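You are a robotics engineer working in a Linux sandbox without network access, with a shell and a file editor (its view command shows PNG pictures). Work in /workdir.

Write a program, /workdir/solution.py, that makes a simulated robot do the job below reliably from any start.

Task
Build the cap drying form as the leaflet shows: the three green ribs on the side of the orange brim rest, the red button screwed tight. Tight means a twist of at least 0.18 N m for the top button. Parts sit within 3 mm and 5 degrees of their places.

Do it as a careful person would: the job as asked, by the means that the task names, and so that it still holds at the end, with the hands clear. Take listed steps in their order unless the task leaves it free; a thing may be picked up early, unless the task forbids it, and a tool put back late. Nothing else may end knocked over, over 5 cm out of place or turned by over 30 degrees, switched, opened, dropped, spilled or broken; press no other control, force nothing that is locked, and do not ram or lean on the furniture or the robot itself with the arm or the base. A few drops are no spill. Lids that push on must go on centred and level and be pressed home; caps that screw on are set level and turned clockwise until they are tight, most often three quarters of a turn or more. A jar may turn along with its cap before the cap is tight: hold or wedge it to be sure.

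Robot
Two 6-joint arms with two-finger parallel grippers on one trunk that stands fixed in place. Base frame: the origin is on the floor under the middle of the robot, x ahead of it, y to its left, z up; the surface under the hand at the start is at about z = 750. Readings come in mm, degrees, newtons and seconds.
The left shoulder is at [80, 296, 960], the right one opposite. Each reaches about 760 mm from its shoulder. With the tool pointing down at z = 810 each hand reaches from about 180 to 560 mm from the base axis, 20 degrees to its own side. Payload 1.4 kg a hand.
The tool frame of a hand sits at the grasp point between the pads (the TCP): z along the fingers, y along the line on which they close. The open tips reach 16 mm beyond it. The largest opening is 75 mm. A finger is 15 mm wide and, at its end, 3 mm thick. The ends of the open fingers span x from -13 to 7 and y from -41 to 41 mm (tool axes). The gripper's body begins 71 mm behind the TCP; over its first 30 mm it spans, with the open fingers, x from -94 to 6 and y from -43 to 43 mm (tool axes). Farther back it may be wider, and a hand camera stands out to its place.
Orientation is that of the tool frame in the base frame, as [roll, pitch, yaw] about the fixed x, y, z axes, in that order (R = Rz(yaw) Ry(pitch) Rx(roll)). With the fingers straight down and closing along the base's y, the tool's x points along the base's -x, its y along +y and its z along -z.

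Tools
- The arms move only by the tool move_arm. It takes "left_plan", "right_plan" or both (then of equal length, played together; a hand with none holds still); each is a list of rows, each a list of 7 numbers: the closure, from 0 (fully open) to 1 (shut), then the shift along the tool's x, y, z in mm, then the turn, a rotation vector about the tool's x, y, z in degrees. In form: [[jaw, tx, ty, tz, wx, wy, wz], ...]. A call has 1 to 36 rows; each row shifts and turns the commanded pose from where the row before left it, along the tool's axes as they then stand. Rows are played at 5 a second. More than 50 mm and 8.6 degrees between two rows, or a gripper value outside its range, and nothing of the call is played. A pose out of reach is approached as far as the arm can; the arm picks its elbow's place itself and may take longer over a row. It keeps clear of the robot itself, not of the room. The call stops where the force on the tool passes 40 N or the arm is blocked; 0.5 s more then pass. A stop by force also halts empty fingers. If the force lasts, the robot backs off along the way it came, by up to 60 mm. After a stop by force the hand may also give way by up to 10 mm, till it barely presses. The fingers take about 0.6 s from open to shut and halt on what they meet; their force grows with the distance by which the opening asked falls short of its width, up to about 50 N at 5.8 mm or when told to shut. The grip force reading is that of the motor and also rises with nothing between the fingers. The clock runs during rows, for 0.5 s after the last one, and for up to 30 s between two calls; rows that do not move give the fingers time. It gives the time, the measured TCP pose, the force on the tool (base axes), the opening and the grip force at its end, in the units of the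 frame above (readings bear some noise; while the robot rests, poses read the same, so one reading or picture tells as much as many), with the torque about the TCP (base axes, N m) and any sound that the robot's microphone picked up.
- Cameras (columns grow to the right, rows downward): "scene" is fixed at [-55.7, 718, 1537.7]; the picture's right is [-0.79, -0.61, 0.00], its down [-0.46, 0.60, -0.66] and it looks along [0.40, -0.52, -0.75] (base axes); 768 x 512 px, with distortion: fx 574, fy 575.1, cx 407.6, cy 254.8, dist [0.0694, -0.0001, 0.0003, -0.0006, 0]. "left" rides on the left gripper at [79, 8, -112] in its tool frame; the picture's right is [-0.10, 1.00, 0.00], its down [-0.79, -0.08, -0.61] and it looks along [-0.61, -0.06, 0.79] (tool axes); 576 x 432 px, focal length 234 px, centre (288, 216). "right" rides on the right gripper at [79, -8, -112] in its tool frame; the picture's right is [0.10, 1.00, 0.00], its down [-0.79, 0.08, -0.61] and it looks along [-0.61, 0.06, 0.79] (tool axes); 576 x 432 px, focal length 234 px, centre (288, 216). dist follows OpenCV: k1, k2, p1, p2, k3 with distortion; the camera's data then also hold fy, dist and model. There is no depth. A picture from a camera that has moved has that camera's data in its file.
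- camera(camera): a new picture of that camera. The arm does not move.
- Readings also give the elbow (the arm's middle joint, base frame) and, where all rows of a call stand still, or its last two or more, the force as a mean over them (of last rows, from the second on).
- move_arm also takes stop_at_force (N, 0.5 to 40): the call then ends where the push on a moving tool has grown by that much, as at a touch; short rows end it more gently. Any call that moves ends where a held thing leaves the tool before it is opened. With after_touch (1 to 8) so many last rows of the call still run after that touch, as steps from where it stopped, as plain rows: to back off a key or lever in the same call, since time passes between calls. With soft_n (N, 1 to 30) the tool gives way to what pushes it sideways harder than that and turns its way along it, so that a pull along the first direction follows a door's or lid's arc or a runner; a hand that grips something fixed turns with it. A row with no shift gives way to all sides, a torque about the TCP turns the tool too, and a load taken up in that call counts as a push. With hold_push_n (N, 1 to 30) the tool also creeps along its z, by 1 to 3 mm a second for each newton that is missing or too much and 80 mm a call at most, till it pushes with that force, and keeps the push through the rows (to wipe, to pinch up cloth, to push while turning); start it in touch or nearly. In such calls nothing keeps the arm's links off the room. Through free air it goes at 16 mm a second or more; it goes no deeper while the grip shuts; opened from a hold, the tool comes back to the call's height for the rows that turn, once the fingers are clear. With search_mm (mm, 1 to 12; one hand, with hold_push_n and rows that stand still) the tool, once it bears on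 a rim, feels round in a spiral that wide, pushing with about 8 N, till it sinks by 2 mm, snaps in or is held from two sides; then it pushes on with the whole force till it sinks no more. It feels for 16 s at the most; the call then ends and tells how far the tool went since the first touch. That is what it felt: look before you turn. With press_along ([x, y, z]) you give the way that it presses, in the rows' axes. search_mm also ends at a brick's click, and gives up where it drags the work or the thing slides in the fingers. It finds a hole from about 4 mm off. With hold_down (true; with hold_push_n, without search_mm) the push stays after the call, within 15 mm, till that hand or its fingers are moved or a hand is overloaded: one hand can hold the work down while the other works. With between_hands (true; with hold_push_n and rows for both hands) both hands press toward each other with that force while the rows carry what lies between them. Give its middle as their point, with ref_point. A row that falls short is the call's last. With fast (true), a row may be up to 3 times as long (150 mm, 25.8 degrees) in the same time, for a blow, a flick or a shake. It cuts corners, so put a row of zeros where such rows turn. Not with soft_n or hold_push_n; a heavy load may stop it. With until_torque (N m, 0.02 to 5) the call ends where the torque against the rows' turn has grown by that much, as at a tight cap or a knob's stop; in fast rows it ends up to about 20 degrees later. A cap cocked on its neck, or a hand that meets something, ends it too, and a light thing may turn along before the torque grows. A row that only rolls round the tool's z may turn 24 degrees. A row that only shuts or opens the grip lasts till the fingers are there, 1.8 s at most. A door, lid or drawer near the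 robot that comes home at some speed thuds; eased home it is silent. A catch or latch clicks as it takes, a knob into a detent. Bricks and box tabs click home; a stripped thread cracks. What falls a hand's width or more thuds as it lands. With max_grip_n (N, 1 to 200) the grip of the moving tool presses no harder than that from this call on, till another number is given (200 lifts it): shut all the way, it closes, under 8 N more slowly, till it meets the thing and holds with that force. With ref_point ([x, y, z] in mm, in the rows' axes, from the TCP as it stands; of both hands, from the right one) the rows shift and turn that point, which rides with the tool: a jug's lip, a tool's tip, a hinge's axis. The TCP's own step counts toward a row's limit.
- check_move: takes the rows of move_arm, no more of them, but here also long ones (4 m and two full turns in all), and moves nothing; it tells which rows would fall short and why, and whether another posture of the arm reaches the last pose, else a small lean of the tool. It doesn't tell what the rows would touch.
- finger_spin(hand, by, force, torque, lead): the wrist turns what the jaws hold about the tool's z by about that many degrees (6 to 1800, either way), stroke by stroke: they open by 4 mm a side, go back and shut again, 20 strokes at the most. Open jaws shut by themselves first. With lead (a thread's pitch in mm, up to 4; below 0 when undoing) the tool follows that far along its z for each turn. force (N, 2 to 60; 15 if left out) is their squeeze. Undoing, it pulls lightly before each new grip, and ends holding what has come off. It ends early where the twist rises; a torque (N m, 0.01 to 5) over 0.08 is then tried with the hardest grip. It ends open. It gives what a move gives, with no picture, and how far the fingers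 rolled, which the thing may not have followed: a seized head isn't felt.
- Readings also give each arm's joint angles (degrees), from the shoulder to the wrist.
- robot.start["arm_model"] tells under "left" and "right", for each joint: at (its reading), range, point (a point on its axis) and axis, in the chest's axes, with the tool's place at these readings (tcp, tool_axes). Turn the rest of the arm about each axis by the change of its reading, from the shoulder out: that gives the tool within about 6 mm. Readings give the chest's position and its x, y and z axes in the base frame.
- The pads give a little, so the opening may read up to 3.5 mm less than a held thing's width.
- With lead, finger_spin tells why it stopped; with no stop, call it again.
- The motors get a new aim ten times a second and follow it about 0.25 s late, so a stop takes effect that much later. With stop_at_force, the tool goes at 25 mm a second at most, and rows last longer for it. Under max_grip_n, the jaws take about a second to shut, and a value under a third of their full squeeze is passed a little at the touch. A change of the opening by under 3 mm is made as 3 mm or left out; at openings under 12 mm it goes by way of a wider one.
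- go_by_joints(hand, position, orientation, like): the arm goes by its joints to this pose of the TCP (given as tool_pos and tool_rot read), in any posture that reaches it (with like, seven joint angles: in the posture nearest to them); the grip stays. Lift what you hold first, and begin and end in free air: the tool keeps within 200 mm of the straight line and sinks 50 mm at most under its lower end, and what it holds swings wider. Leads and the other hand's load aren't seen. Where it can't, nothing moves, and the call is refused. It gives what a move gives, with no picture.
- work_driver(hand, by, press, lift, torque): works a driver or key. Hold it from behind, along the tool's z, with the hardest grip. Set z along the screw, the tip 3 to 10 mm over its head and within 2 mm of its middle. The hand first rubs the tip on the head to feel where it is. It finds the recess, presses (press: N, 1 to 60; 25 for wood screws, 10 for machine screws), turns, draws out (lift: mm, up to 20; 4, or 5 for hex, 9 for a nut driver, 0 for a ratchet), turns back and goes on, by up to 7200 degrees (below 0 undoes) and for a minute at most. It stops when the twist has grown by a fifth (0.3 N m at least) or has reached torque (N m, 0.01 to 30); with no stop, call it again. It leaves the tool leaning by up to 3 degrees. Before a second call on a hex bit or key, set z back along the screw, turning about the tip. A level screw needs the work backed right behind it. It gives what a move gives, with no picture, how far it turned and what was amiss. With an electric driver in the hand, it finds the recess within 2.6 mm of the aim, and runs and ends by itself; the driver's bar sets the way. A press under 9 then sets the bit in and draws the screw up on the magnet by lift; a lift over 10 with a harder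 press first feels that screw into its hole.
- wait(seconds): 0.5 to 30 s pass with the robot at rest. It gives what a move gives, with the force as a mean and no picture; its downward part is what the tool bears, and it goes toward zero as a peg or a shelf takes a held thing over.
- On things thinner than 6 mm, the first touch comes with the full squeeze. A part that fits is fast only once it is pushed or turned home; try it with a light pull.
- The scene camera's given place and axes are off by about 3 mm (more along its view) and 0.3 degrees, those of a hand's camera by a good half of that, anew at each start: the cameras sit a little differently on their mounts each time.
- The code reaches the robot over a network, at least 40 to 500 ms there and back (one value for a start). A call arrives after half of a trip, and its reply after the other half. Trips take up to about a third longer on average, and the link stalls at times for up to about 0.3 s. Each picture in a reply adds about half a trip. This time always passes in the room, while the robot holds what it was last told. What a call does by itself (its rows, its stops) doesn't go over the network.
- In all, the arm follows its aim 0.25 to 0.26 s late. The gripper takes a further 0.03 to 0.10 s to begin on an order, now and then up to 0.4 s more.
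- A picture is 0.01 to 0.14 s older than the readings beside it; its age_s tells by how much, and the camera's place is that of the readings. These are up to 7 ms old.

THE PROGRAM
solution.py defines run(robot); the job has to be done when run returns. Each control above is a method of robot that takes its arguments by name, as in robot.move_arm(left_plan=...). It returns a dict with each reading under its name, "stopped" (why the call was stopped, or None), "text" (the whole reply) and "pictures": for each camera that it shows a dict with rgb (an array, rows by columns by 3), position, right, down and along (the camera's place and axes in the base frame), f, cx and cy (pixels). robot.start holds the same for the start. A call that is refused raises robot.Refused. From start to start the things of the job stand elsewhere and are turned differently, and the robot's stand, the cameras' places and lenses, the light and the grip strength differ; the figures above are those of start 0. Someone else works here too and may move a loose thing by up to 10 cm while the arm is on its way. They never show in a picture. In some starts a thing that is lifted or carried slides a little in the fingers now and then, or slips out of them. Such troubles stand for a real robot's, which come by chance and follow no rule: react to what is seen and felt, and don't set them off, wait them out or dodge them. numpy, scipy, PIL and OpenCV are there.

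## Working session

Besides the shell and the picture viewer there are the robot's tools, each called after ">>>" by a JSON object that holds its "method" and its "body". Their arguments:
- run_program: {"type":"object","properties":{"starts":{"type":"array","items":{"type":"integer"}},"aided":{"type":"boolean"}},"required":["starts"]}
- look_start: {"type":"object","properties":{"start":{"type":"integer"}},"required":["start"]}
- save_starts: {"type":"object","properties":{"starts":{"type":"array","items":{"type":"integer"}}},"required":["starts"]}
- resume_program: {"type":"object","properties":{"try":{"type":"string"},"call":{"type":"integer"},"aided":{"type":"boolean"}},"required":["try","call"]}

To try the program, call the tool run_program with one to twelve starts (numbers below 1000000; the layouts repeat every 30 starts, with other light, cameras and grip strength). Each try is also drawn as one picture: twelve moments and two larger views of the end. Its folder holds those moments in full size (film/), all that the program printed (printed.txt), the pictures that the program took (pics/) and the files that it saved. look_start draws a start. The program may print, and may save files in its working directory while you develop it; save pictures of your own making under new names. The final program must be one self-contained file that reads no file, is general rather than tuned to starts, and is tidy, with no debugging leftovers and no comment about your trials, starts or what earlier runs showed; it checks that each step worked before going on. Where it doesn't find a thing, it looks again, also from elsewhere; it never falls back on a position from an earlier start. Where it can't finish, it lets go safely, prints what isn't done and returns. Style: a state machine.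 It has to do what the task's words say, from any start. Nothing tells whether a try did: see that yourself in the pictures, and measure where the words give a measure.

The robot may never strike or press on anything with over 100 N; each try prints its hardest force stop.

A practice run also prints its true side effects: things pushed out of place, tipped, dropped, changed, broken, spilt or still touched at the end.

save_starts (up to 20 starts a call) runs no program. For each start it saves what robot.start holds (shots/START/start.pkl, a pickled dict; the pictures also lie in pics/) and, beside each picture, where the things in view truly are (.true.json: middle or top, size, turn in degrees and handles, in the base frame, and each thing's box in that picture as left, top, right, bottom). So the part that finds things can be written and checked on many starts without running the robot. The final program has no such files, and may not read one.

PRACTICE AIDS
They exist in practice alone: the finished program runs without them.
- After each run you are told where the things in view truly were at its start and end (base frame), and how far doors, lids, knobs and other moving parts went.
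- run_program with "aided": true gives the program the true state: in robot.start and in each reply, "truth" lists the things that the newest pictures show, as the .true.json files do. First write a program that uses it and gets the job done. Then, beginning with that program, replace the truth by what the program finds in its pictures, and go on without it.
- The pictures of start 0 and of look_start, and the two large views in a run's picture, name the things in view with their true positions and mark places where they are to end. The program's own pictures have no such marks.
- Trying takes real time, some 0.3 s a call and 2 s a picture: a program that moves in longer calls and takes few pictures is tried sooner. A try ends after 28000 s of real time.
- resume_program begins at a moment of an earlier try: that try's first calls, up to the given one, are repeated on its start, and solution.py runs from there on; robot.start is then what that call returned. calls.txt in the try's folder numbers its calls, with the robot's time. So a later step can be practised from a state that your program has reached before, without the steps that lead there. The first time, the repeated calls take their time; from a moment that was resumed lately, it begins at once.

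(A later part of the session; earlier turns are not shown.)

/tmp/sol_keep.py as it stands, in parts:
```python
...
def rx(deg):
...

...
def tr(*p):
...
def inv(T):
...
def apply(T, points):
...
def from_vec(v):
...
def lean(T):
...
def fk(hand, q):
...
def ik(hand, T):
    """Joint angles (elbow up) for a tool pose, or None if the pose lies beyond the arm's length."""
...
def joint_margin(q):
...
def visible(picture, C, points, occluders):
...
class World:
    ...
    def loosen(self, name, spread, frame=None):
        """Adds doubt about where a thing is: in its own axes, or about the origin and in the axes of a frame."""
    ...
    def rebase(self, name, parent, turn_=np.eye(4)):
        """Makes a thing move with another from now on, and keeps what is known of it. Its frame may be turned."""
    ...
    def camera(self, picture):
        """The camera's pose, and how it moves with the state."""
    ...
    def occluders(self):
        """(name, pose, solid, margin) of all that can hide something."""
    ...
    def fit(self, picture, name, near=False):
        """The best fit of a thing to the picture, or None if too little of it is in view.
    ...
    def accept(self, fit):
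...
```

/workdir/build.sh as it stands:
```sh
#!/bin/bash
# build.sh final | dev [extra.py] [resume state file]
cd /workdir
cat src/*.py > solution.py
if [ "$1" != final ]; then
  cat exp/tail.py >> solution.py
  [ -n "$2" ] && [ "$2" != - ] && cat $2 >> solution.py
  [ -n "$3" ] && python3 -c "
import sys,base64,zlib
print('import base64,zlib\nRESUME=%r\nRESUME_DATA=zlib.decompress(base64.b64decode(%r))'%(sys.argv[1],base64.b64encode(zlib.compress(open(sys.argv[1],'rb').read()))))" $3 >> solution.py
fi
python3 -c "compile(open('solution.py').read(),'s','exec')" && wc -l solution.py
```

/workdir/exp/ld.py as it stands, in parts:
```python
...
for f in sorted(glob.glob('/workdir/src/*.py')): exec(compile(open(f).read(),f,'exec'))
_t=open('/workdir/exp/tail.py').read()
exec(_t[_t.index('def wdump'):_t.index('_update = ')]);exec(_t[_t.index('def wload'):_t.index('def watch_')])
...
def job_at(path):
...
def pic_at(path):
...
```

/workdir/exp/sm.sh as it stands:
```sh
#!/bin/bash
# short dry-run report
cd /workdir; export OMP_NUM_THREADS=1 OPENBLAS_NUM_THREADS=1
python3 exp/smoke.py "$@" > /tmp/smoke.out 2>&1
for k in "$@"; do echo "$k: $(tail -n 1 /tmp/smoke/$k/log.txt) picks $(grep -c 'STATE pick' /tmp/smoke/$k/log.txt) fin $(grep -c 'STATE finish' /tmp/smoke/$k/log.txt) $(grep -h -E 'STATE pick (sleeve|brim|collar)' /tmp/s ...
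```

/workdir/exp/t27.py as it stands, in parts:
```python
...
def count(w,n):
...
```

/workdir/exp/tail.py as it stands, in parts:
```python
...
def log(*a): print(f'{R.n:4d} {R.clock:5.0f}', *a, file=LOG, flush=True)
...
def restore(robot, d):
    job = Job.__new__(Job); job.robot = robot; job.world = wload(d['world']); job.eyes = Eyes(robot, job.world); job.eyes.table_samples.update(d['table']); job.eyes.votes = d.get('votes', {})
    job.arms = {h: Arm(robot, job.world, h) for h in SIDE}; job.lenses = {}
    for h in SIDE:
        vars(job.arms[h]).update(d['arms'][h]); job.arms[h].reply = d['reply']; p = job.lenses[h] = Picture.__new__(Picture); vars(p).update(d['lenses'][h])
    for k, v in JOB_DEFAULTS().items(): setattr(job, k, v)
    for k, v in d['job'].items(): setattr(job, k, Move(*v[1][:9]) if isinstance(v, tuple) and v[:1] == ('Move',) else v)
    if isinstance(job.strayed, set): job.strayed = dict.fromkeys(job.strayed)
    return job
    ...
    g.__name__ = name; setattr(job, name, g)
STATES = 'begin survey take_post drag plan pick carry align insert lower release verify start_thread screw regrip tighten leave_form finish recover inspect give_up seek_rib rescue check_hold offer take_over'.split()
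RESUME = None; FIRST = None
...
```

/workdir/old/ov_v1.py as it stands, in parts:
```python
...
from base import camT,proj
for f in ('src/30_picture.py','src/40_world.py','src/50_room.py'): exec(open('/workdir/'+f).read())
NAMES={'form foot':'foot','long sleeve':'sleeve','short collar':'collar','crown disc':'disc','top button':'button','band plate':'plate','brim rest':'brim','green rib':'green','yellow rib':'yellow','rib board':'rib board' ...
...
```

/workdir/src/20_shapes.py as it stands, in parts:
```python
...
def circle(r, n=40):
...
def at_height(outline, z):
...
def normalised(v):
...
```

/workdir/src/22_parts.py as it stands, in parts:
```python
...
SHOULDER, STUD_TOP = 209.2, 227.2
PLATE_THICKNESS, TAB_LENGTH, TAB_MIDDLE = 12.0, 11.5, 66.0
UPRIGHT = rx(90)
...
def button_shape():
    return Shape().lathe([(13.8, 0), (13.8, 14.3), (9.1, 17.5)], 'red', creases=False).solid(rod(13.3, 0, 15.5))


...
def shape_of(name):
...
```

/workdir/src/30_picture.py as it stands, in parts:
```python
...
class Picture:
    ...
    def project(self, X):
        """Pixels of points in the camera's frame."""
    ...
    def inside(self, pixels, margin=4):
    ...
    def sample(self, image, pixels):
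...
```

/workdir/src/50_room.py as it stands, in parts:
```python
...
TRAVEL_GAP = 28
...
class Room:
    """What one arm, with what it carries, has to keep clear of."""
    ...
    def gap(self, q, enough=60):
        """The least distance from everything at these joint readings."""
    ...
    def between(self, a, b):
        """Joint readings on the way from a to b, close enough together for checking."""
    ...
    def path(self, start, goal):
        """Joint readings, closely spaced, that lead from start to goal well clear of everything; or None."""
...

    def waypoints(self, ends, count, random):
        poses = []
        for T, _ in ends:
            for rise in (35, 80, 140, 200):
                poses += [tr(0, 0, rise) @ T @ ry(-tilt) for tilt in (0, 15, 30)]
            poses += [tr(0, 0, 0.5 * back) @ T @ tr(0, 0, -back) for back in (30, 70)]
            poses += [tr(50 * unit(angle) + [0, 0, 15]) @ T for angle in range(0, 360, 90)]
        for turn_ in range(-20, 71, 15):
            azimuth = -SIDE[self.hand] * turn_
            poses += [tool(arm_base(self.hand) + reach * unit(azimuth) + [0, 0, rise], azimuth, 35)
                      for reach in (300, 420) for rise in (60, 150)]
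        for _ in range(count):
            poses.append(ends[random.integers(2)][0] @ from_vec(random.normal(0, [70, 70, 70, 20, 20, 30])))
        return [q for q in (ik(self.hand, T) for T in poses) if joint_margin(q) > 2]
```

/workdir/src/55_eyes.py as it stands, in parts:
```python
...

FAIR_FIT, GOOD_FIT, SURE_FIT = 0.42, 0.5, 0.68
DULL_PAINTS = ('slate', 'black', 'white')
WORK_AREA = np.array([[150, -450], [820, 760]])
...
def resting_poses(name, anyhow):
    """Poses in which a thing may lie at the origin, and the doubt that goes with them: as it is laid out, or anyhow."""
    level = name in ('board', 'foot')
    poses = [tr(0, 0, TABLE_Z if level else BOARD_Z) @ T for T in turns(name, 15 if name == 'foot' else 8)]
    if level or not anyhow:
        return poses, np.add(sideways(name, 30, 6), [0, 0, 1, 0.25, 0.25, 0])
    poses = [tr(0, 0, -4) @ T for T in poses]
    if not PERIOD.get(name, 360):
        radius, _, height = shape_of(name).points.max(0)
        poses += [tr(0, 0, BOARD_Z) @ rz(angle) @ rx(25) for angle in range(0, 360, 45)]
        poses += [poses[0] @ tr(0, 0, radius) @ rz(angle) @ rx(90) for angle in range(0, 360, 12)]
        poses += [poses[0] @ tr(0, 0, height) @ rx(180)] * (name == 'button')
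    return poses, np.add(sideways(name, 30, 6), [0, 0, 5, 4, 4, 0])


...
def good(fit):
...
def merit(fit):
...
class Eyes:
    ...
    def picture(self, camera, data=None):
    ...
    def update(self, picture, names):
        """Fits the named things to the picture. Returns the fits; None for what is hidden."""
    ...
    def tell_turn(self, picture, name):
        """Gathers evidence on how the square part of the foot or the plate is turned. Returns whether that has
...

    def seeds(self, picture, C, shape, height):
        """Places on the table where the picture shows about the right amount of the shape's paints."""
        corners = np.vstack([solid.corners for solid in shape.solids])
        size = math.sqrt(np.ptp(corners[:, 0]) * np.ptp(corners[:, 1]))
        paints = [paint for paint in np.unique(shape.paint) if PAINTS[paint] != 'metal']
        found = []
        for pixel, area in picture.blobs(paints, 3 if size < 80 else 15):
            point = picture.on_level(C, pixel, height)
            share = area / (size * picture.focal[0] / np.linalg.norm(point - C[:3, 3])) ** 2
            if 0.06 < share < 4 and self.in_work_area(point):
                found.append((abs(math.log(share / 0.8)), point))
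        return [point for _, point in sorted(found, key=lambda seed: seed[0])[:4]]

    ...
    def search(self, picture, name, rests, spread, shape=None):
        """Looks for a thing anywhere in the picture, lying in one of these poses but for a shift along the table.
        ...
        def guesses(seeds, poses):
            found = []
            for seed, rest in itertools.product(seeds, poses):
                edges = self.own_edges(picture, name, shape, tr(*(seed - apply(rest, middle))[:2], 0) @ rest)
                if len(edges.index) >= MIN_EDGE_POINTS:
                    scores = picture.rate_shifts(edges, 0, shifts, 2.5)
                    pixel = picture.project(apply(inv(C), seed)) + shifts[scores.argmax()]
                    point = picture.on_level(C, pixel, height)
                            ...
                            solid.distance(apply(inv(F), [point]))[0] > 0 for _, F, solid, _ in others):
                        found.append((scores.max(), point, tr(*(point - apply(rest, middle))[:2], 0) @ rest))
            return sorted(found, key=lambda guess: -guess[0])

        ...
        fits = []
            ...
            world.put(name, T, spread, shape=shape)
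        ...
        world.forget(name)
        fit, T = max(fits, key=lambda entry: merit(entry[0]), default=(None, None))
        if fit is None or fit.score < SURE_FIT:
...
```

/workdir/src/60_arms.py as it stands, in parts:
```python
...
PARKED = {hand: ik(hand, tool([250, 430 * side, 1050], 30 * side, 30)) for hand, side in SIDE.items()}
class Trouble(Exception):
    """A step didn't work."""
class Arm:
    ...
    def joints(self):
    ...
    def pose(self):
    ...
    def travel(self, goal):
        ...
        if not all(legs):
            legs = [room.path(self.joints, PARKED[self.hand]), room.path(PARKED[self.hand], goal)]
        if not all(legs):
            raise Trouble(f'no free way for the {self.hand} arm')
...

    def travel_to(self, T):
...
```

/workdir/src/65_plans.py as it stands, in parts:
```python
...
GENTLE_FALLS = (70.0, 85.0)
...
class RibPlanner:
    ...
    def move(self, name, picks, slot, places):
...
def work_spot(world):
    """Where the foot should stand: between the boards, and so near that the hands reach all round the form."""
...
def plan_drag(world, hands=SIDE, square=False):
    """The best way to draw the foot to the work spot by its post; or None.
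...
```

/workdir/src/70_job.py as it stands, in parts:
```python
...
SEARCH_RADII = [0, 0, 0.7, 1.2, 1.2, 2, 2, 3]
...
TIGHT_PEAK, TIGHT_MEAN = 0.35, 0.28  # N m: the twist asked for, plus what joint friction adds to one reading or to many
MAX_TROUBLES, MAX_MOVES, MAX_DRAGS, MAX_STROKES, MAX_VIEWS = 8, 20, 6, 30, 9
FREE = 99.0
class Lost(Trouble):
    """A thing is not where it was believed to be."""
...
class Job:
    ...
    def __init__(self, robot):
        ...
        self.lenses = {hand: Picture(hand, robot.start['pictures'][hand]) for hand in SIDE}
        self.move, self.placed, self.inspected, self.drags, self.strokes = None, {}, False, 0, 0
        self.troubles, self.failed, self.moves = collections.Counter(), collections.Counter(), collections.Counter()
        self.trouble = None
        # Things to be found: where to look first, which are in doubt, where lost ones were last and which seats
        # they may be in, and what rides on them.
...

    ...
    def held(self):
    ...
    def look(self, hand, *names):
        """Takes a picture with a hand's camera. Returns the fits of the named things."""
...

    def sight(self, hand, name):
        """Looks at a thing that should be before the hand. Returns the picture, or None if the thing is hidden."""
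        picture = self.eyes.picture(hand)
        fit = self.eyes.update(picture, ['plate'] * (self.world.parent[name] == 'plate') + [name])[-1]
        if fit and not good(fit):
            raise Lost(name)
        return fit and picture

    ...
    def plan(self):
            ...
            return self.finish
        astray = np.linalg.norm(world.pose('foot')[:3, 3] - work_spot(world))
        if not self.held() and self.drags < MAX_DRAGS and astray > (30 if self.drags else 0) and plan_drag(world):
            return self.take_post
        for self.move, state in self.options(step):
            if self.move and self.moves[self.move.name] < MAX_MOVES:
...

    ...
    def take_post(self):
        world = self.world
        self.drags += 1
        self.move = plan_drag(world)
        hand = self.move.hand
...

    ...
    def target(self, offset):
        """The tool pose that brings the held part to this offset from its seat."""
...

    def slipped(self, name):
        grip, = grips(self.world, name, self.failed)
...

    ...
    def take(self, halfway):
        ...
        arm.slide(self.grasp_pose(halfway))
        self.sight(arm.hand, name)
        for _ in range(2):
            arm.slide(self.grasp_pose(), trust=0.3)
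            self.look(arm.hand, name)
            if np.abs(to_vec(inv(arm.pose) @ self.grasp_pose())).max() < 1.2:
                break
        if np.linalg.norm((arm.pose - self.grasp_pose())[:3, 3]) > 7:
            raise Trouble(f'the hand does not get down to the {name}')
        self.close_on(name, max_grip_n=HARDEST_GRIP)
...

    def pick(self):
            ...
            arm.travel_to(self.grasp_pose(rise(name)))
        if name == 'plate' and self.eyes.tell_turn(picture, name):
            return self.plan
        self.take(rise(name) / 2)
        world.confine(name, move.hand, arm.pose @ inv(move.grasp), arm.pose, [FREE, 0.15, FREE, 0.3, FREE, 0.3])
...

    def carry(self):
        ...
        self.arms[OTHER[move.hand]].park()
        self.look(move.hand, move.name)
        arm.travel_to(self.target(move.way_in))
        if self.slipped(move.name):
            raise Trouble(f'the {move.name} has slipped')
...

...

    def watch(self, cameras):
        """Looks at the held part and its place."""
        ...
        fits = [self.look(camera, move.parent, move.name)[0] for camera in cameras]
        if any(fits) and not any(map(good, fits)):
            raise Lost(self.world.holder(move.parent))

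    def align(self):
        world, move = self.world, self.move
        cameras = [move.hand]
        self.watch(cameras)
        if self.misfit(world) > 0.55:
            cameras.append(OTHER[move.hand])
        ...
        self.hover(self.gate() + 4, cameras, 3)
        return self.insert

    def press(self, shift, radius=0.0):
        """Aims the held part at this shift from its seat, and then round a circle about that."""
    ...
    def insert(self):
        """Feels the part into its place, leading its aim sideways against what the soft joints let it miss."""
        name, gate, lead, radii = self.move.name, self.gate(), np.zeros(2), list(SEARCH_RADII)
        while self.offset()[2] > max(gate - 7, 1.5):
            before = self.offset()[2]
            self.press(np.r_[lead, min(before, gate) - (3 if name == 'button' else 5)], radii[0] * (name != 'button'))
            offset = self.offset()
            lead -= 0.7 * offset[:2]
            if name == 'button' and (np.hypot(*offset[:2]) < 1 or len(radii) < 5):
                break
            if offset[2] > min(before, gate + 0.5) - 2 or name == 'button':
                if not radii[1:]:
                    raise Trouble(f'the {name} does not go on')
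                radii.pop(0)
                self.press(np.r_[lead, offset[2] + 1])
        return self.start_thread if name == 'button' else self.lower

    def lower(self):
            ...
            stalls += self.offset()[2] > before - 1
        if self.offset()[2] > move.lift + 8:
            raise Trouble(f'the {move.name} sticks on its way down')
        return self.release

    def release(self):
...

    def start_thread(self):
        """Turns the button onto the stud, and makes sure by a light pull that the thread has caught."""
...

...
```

```bash
cd /workdir; export OMP_NUM_THREADS=1 OPENBLAS_NUM_THREADS=1
cat > /tmp/p1.py <<'EOF'
import re
def sub(path, old, new):
    s = open(path).read(); assert s.count(old) == 1, (path, old, s.count(old)); open(path, 'w').write(s.replace(old, new))
# 1
sub('src/55_eyes.py', "        poses += [poses[0] @ tr(0, 0, height) @ rx(180)] * (name == 'button')\n", "")
sub('src/55_eyes.py', "        radius, _, height = shape_of(name).points.max(0)\n", "        radius = shape_of(name).points[:, 0].max()\n")
sub('src/55_eyes.py', "FAIR_FIT, GOOD_FIT, SURE_FIT = 0.42, 0.5, 0.68\n", "FAINT_FIT, FAIR_FIT, GOOD_FIT, SURE_FIT, UPRIGHT_BONUS = 0.28, 0.42, 0.5, 0.68, 0.05\n")
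sub('src/55_eyes.py', "found.append((scores.max(), point, tr(*(point - apply(rest, middle))[:2], 0) @ rest))",
    "found.append((scores.max() + UPRIGHT_BONUS * (lean(rest) < 5), point,\n                                      tr(*(point - apply(rest, middle))[:2], 0) @ rest))")
sub('src/55_eyes.py', "key=lambda entry: merit(entry[0]), default=(None, None))", "key=lambda entry: merit(entry[0]) + UPRIGHT_BONUS * (lean(entry[1]) < 5), default=(None, None))")
sub('src/55_eyes.py', "    def seeds(self, picture, C, shape, height):", '''    def tell_end(self, picture):
        """Tells the button's underside from its top by the dark hole. Returns whether that has changed the belief."""
        world = self.world
        T, C = world.pose('button'), world.camera(picture)[0]
        slope = normalised(apply(inv(T), C[:3, 3]) - shape_of('button').middle)[2]
        points = apply(T, at_height(np.vstack([circle(1.5, 12), circle(8, 12)]), (BUTTON_HEIGHT - 0.7) * (slope > 0)))
        pixels = picture.project(apply(inv(C), points))
        shown = picture.inside(pixels) & visible(picture, C, points, [body for body in world.occluders() if body[0] != 'button'])
        if abs(slope) < 0.25 or not shown.all():
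            return False
        middle, ring = np.median(picture.sample(picture.rgb[..., 0], pixels).reshape(2, -1), 1)
        mistaken = middle < 0.55 * ring if slope > 0 else middle > 0.85 * ring
        if mistaken:
            world.rebase('button', world.parent['button'], tr(0, 0, BUTTON_HEIGHT - 1) @ rx(180))
            world.loosen('button', [0.5, 0.5, 1.5, 2, 2, 0])
        return mistaken

    def seeds(self, picture, C, shape, height):''')
sub('src/22_parts.py', "PLATE_THICKNESS, TAB_LENGTH, TAB_MIDDLE = 12.0, 11.5, 66.0", "PLATE_THICKNESS, TAB_LENGTH, TAB_MIDDLE, BUTTON_HEIGHT = 12.0, 11.5, 66.0, 17.5")
sub('src/22_parts.py', "(9.1, 17.5)]", "(9.1, BUTTON_HEIGHT)]")
# 2
sub('src/50_room.py', "    def waypoints(self, ends, count, random):", '''    def way_out(self, start):
        """Joint readings that lead by small steps from a tight place to a roomy one, or just start if none are found."""
        random, least = np.random.default_rng(0), min(self.gap(start) - 1, 6)
        ways, promise = [[start]], [self.gap(start)]
        for _ in range(1500):
            k = int(np.argmax(promise))
            promise[k] -= 0.3
            q = ik(self.hand, fk(self.hand, ways[k][-1]) @ from_vec(random.normal(0, [6, 6, 6, 2.5, 2.5, 2.5])))
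            steps = self.between(ways[k][-1], q) if joint_margin(q) > 2 else []
            gaps = [self.gap(step, 2 * TRAVEL_GAP) for step in steps]
            if 0 < len(steps) < 8 and min(gaps) >= least:
                ways.append(ways[k] + steps)
                promise.append(gaps[-1])
                if gaps[-1] > TRAVEL_GAP + 4:
                    return ways[-1]
        return [start]

    def waypoints(self, ends, count, random):''')
sub('src/60_arms.py', "            legs = [room.path(self.joints, PARKED[self.hand]), room.path(PARKED[self.hand], goal)]\n",
"""            out, back = room.way_out(self.joints), room.way_out(goal)[::-1]
            legs = [out, room.path(out[-1], PARKED[self.hand]), room.path(PARKED[self.hand], back[0]), back]
""")
EOF
python3 /tmp/p1.py
cat > exp/t32.py <<'EOF'
exec(open('/workdir/exp/ld.py').read())
for n in (633,637,640,642,645,649,655,660):
    for flip in (0,1):
        w,p,d=pic_at(f'runs/024_start86/w/{n:04d}.pkl')
        if flip: w.rebase('button',w.parent['button'],tr(0,0,16.5)@rx(180)); w.loosen('button',[.5,.5,1.5,2,2,0])
        f=w.fit(p,'button')
        if good(f): w.accept(f)
        T,C=w.pose('button'),w.camera(p)[0]
        slope=normalised(apply(inv(T),C[:3,3])-shape_of('button').middle)[2]
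        points = apply(T, at_height(np.vstack([circle(1.5, 12), circle(8, 12)]), (BUTTON_HEIGHT - 0.7) * (slope > 0)))
        m,r=np.median(p.sample(p.rgb[...,0],p.project(apply(inv(C),points))).reshape(2,-1),1)
        print(n,flip,f'{f.score:.2f} slope {slope:.2f} ratio {m/r:.2f}',Eyes(None,w).tell_end(p))
j=job_at('runs/024_start63/st/0494.pkl');w=j.world;h='left';room=Room(w,h)
t=time.time();o=room.way_out(w.joints[h]);print(len(o),time.time()-t,[round(room.gap(q)) for q in o]);print(np.array([fk(h,q)[:3,3] for q in o[::4]]).round(0).tolist())
print(room.path(o[-1],PARKED[h]) is not None,time.time()-t)
EOF
python3 exp/t32.py
```

```text
633 0 0.95 slope -0.90 ratio 0.98 True
633 1 0.95 slope 0.89 ratio 1.02 False
637 0 0.81 slope -0.85 ratio 1.06 True
637 1 0.82 slope 0.84 ratio 1.02 False
640 0 0.80 slope -0.85 ratio 1.11 True
640 1 0.81 slope 0.85 ratio 0.98 False
642 0 0.96 slope -0.86 ratio 1.04 True
642 1 0.97 slope 0.86 ratio 1.00 False
645 0 0.80 slope 0.39 ratio 0.82 False
645 1 0.92 slope -0.43 ratio 0.28 False
649 0 0.72 slope 0.26 ratio 0.41 True
649 1 0.96 slope -0.30 ratio 0.14 False
655 0 0.75 slope 0.22 ratio 0.70 False
655 1 0.94 slope -0.29 ratio 0.16 False
660 0 0.73 slope 0.22 ratio 0.67 False
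660 1 0.91 slope -0.27 ratio 0.16 False
100 1.9284019470214844 [11, 12, 16, 15, 15, 15, 15, 16, 17, 19, 20, 20, 20, 20, 20, 20, 21, 22, 22, 22, 22, 23, 25, 26, 27, 26, 25, 24, 24, 25, 25, 25, 27, 27, 29, 29, 28, 27, 29, 30, 29, 28, 29, 29, 30, 30, 30, 30, 29, 29, 30, 29, 30, 28, 30, 28, 28, 29, 29, 28, 27, 27, 27, 27, 27, 27, 28, 29, 30, 29, 28, 30, 29, 28, 29, 28, 29, 30, 30, 31, 30, 31, 30, 31, 30, 30, 29, 29, 30, 32, 30, 29, 29, 29, 30, 30, 31, 30, 29, 32]
[[283.0, -82.0, 847.0], [270.0, -93.0, 854.0], [267.0, -94.0, 864.0], [268.0, -91.0, 871.0], [269.0, -86.0, 877.0], [275.0, -89.0, 883.0], [274.0, -86.0, 884.0], [273.0, -82.0, 881.0], [274.0, -89.0, 883.0], [273.0, -94.0, 884.0], [278.0, -89.0, 884.0], [278.0, -89.0, 883.0], [280.0, -89.0, 888.0], [273.0, -94.0, 895.0], [272.0, -97.0, 893.0], [271.0, -99.0, 900.0], [275.0, -98.0, 902.0], [278.0, -98.0, 909.0], [279.0, -104.0, 918.0], [277.0, -105.0, 918.0], [279.0, -102.0, 922.0], [275.0, -104.0, 919.0], [273.0, -95.0, 918.0], [272.0, -103.0, 917.0], [268.0, -101.0, 929.0]]
True 2.3040213584899902
```

```bash
cd /workdir; export OMP_NUM_THREADS=1 OPENBLAS_NUM_THREADS=1
cat > /tmp/p2.py <<'EOF'
def sub(path, old, new):
    s = open(path).read(); assert s.count(old) == 1, (path, old, s.count(old)); open(path, 'w').write(s.replace(old, new))
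s = open('src/55_eyes.py').read()
a, b = s.index('    def tell_end('), s.index('    def seeds(')
s = s[:a] + '''    def rate_end(self, picture, world):
        """How well the button fits the picture the way up it is believed to be: only its underside has a dark hole."""
        fit = world.fit(picture, 'button')
        if not good(fit):
            return 0.0
        world.accept(fit)
        T, C = world.pose('button'), world.camera(picture)[0]
        slope = normalised(apply(inv(T), C[:3, 3]) - shape_of('button').middle)[2]
        points = apply(T, at_height(np.vstack([circle(1.5, 12), circle(8, 12)]), BUTTON_HEIGHT * (slope > 0)))
        middle, ring = np.median(picture.sample(picture.rgb[..., 0], picture.project(apply(inv(C), points))).reshape(2, -1), 1)
        shown = visible(picture, C, points, [body for body in world.occluders() if body[0] != 'button']).all()
        return fit.score - 0.2 * (shown and abs(slope) > 0.25 and (middle < 0.6 * ring) == (slope > 0))

    def tell_end(self, picture):
        """Tells which way up the button is. Returns whether that has changed the belief."""
        kept, turned = self.world.twin(), self.world.twin()
        turned.rebase('button', turned.parent['button'], tr(0, 0, BUTTON_HEIGHT - 1) @ rx(180))
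        for twin in (kept, turned):
            twin.loosen('button', [0.5, 0.5, 1.5, 2, 2, 0])
        mistaken = self.rate_end(picture, turned) > self.rate_end(picture, kept) + 0.1
        if mistaken:
            vars(self.world).update(vars(turned))
        return mistaken

''' + s[b:]
open('src/55_eyes.py', 'w').write(s)
J = 'src/70_job.py'
sub(J, """        if name == 'plate' and self.eyes.tell_turn(picture, name):
            return self.plan
""", """        if name == 'plate' and self.eyes.tell_turn(picture, name) or self.turned_over(picture):
            return self.plan
""")
sub(J, """    def slipped(self, name):""", '''    def turned_over(self, picture):
        """Whether the picture shows that a button which has been astray is the other way up than was believed."""
        return self.move.name == 'button' and 'button' in self.strayed and self.eyes.tell_end(picture)

    def slipped(self, name):''')
sub(J, """        self.look(move.hand, move.name)
        arm.travel_to(self.target(move.way_in))
""", """        picture = self.eyes.picture(move.hand)
        self.eyes.update(picture, [move.name])
        if self.turned_over(picture):
            return self.plan
        arm.travel_to(self.target(move.way_in))
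""")
sub(J, """        self.look(arm.hand, name)
        if self.slipped(name):
            raise Trouble(f'the {name} has slipped')
        return self.plan
""", """        picture = self.eyes.picture(arm.hand)
        self.eyes.update(picture, [name])
        if self.slipped(name):
            raise Trouble(f'the {name} has slipped')
        self.turned_over(picture)
        return self.plan
""")
# 3
sub(J, """        if self.offset()[2] > move.lift + 8:
            raise Trouble(f'the {move.name} sticks on its way down')
        return self.release
""", """        height = self.offset()[2]
        if height > move.lift + 8:
            if move.parent != 'foot' or height > min(self.gate() - 7, GENTLE_FALLS[-1]):
                raise Trouble(f'the {move.name} sticks on its way down')
            self.move = move._replace(lift=height)
        return self.release
""")
# 4
sub(J, "MAX_TROUBLES, MAX_MOVES, MAX_DRAGS, MAX_STROKES, MAX_VIEWS = 8, 20, 6, 30, 9", "MAX_TROUBLES, MAX_MOVES, MAX_DRAGS, MAX_STROKES, MAX_VIEWS = 8, 20, 4, 30, 9")
sub(J, """        self.move, self.placed, self.inspected, self.drags, self.strokes = None, {}, False, 0, 0
        self.troubles, self.failed, self.moves = collections.Counter(), collections.Counter(), collections.Counter()
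        self.trouble = None
""", """        self.move, self.placed, self.inspected, self.strokes, self.trouble = None, {}, False, 0, None
        self.troubles, self.drags, self.failed, self.moves = (collections.Counter() for _ in range(4))
""")
sub(J, """        astray = np.linalg.norm(world.pose('foot')[:3, 3] - work_spot(world))
        if not self.held() and self.drags < MAX_DRAGS and astray > (30 if self.drags else 0) and plan_drag(world):
            return self.take_post
""", """        astray = np.linalg.norm(world.pose('foot')[:3, 3] - work_spot(world)) > (45 if self.placed else 30)
        if (astray or not self.drags) and self.drags[len(self.placed)] < MAX_DRAGS and not self.held() and plan_drag(world):
            return self.take_post
""")
sub(J, "        self.drags += 1\n", "        self.drags[len(self.placed)] += 1\n")
# 5
sub(J, """        name, gate, lead, radii = self.move.name, self.gate(), np.zeros(2), list(SEARCH_RADII)
        while self.offset()[2] > max(gate - 7, 1.5):
            before = self.offset()[2]
            self.press(np.r_[lead, min(before, gate) - (3 if name == 'button' else 5)], radii[0] * (name != 'button'))
            offset = self.offset()
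            lead -= 0.7 * offset[:2]
            if name == 'button' and (np.hypot(*offset[:2]) < 1 or len(radii) < 5):
                break
            if offset[2] > min(before, gate + 0.5) - 2 or name == 'button':
                if not radii[1:]:
                    raise Trouble(f'the {name} does not go on')
                radii.pop(0)
                self.press(np.r_[lead, offset[2] + 1])
        return self.start_thread if name == 'button' else self.lower
""", """        name, gate, lead, depth, radii = self.move.name, self.gate(), np.zeros(2), 5, list(SEARCH_RADII)
        while self.offset()[2] > max(gate - 7, 1.5):
            before = self.offset()[2]
            self.press(np.r_[lead, min(before, gate) - depth], radii[0])
            offset = self.offset()
            entered = offset[2] < gate - 2.5
            lead -= 0.7 * offset[:2] * (not entered)
            if offset[2] > min(before, gate + 0.5) - 2:
                if not radii[1:]:
                    raise Trouble(f'the {name} does not go on')
                radii.pop(0)
                if entered:
                    depth += 2.5
                else:
                    self.press(np.r_[lead, offset[2] + 1])
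        return self.lower
""")
sub(J, "        return self.insert\n", "        return self.set_button if move.name == 'button' else self.insert\n")
sub(J, "    def start_thread(self):", '''    def set_button(self):
        """Sets the button on the stud's end, anew until it rests there well centred."""
        gate, lead = self.gate(), np.zeros(2)
        for tries in range(1, 6):
            self.press(np.r_[lead, min(self.offset()[2], gate) - 3])
            offset = self.offset()
            lead -= 0.7 * offset[:2]
            if np.hypot(*offset[:2]) < 1 or offset[2] < 1.5 or tries == 5:
                return self.start_thread
            self.press(np.r_[lead, offset[2] + 1])

    def start_thread(self):''')
# 6
sub(J, '''    def sight(self, hand, name):
        """Looks at a thing that should be before the hand. Returns the picture, or None if the thing is hidden."""''',
'''    def sight(self, hand, name, enough=1.0):
        """Looks at a thing that should be before the hand; if it was just seen there, a lower score may be enough.
        Returns the picture, or None if the thing is hidden."""''')
sub(J, "        if fit and not good(fit):\n            raise Lost(name)\n        return fit and picture", "        if fit and not good(fit) and fit.score < enough:\n            raise Lost(name)\n        return fit and picture")
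sub(J, "        self.sight(arm.hand, name)\n        for _ in range(2):", "        self.sight(arm.hand, name, FAINT_FIT)\n        for _ in range(2):")
sub('exp/tail.py', "align insert lower", "align insert set_button lower")
sub('exp/tail.py', "    if isinstance(job.strayed, set)", "    if isinstance(job.drags, int): job.drags = collections.Counter({0: job.drags})\n    if isinstance(job.strayed, set)")
EOF
python3 /tmp/p2.py
cat > exp/t32.py <<'EOF'
exec(open('/workdir/exp/ld.py').read())
for n in (633,637,640,642,645,649,655,660):
    for flip in (0,1):
        w,p,d=pic_at(f'runs/024_start86/w/{n:04d}.pkl')
        if flip: w.rebase('button',w.parent['button'],tr(0,0,16.5)@rx(180)); w.loosen('button',[.5,.5,1.5,2,2,0])
        f=w.fit(p,'button')
        if good(f): w.accept(f)
        print(n,flip,f'{f.score:.2f}',Eyes(None,w).tell_end(p),end=' | ')
    print()
import re
for run in sorted(glob.glob('runs/024_start*')):
    if run.endswith('86') or not os.path.isdir(run): continue
    out=[]
    for l in open(run+'/log.txt'):
        if re.search(r'see . (sight<pick|carry<carry) button',l):
            n=int(l.split()[0]);w,p,d=pic_at(f'{run}/w/{n:04d}.pkl');e=Eyes(None,w);e.update(p,['button']);out.append((n,bool(e.tell_end(p))))
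    print(run,out)
EOF
python3 exp/t32.py; grep -n "gate()" src/*.py | head -20
```

```text
633 0 0.95 True | 633 1 0.95 False | 
637 0 0.81 True | 637 1 0.82 False | 
640 0 0.80 True | 640 1 0.81 False | 
642 0 0.96 True | 642 1 0.97 False | 
645 0 0.80 True | 645 1 0.92 False | 
649 0 0.72 True | 649 1 0.96 False | 
655 0 0.75 True | 655 1 0.94 False | 
660 0 0.73 True | 660 1 0.91 False | 
runs/024_start63 []
runs/024_start74 [(677, False), (686, False)]
runs/024_start75 [(695, False), (704, False)]
runs/024_start76 [(638, False), (647, False)]
runs/024_start77 [(605, False), (612, False), (627, False), (636, False)]
runs/024_start78 [(582, False), (589, False)]
runs/024_start80 [(640, False), (647, False)]
runs/024_start81 [(837, False), (844, False)]
runs/024_start82 [(663, False), (670, False)]
runs/024_start83 [(611, False), (618, False)]
runs/024_start85 [(601, False), (610, False)]
src/70_job.py:504:            point = (world.pose(move.parent) @ move.seat @ tr(opening(move.name) + [0, 0, self.gate()]))[:3, 3]
src/70_job.py:509:        self.hover(self.gate() + 4, cameras, 3)
src/70_job.py:521:        name, gate, lead, depth, radii = self.move.name, self.gate(), np.zeros(2), 5, list(SEARCH_RADII)
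src/70_job.py:548:            if move.parent != 'foot' or height > min(self.gate() - 7, GENTLE_FALLS[-1]):
src/70_job.py:686:        gate, lead = self.gate(), np.zeros(2)
src/70_job.py:788:                    arm.slide(self.target(tr(0, 0, max(self.offset()[2], self.gate() + 4))), trust=0)
src/70_job.py:789:                    arm.slide(self.target(tr(0, 0, self.gate() + 18) if move.way_in is None else move.way_in), trust=0.3)
```

```bash
cd /workdir; export OMP_NUM_THREADS=1 OPENBLAS_NUM_THREADS=1
cat > /tmp/p3.py <<'EOF'
def sub(path, old, new):
    s = open(path).read(); assert s.count(old) == 1, (path, old, s.count(old)); open(path, 'w').write(s.replace(old, new))
J = 'src/70_job.py'
sub(J, "    def watch(self, cameras):", "    def watch(self, cameras, enough=1.0):")
sub(J, "        if any(fits) and not any(map(good, fits)):", "        if any(fits) and not any(good(fit) or fit.score >= enough for fit in fits if fit):")
sub(J, "        cameras = [move.hand]\n        self.watch(cameras)\n", "        cameras = [move.hand]\n        self.watch(cameras, FAINT_FIT)\n")
EOF
python3 /tmp/p3.py; ./build.sh dev; exp/sm.sh 3 26 27 28 0 1
```

```text
2885 solution.py
3:  536  1484 END picks 16 fin 1 brim:66  
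26:  514  1380 END picks 16 fin 1  
27:  531  1460 END picks 16 fin 1  
28:  532  1477 END picks 16 fin 1  
0:  519  1405 END picks 16 fin 1  
1:  622  1745 END picks 18 fin 1 brim:66  
```

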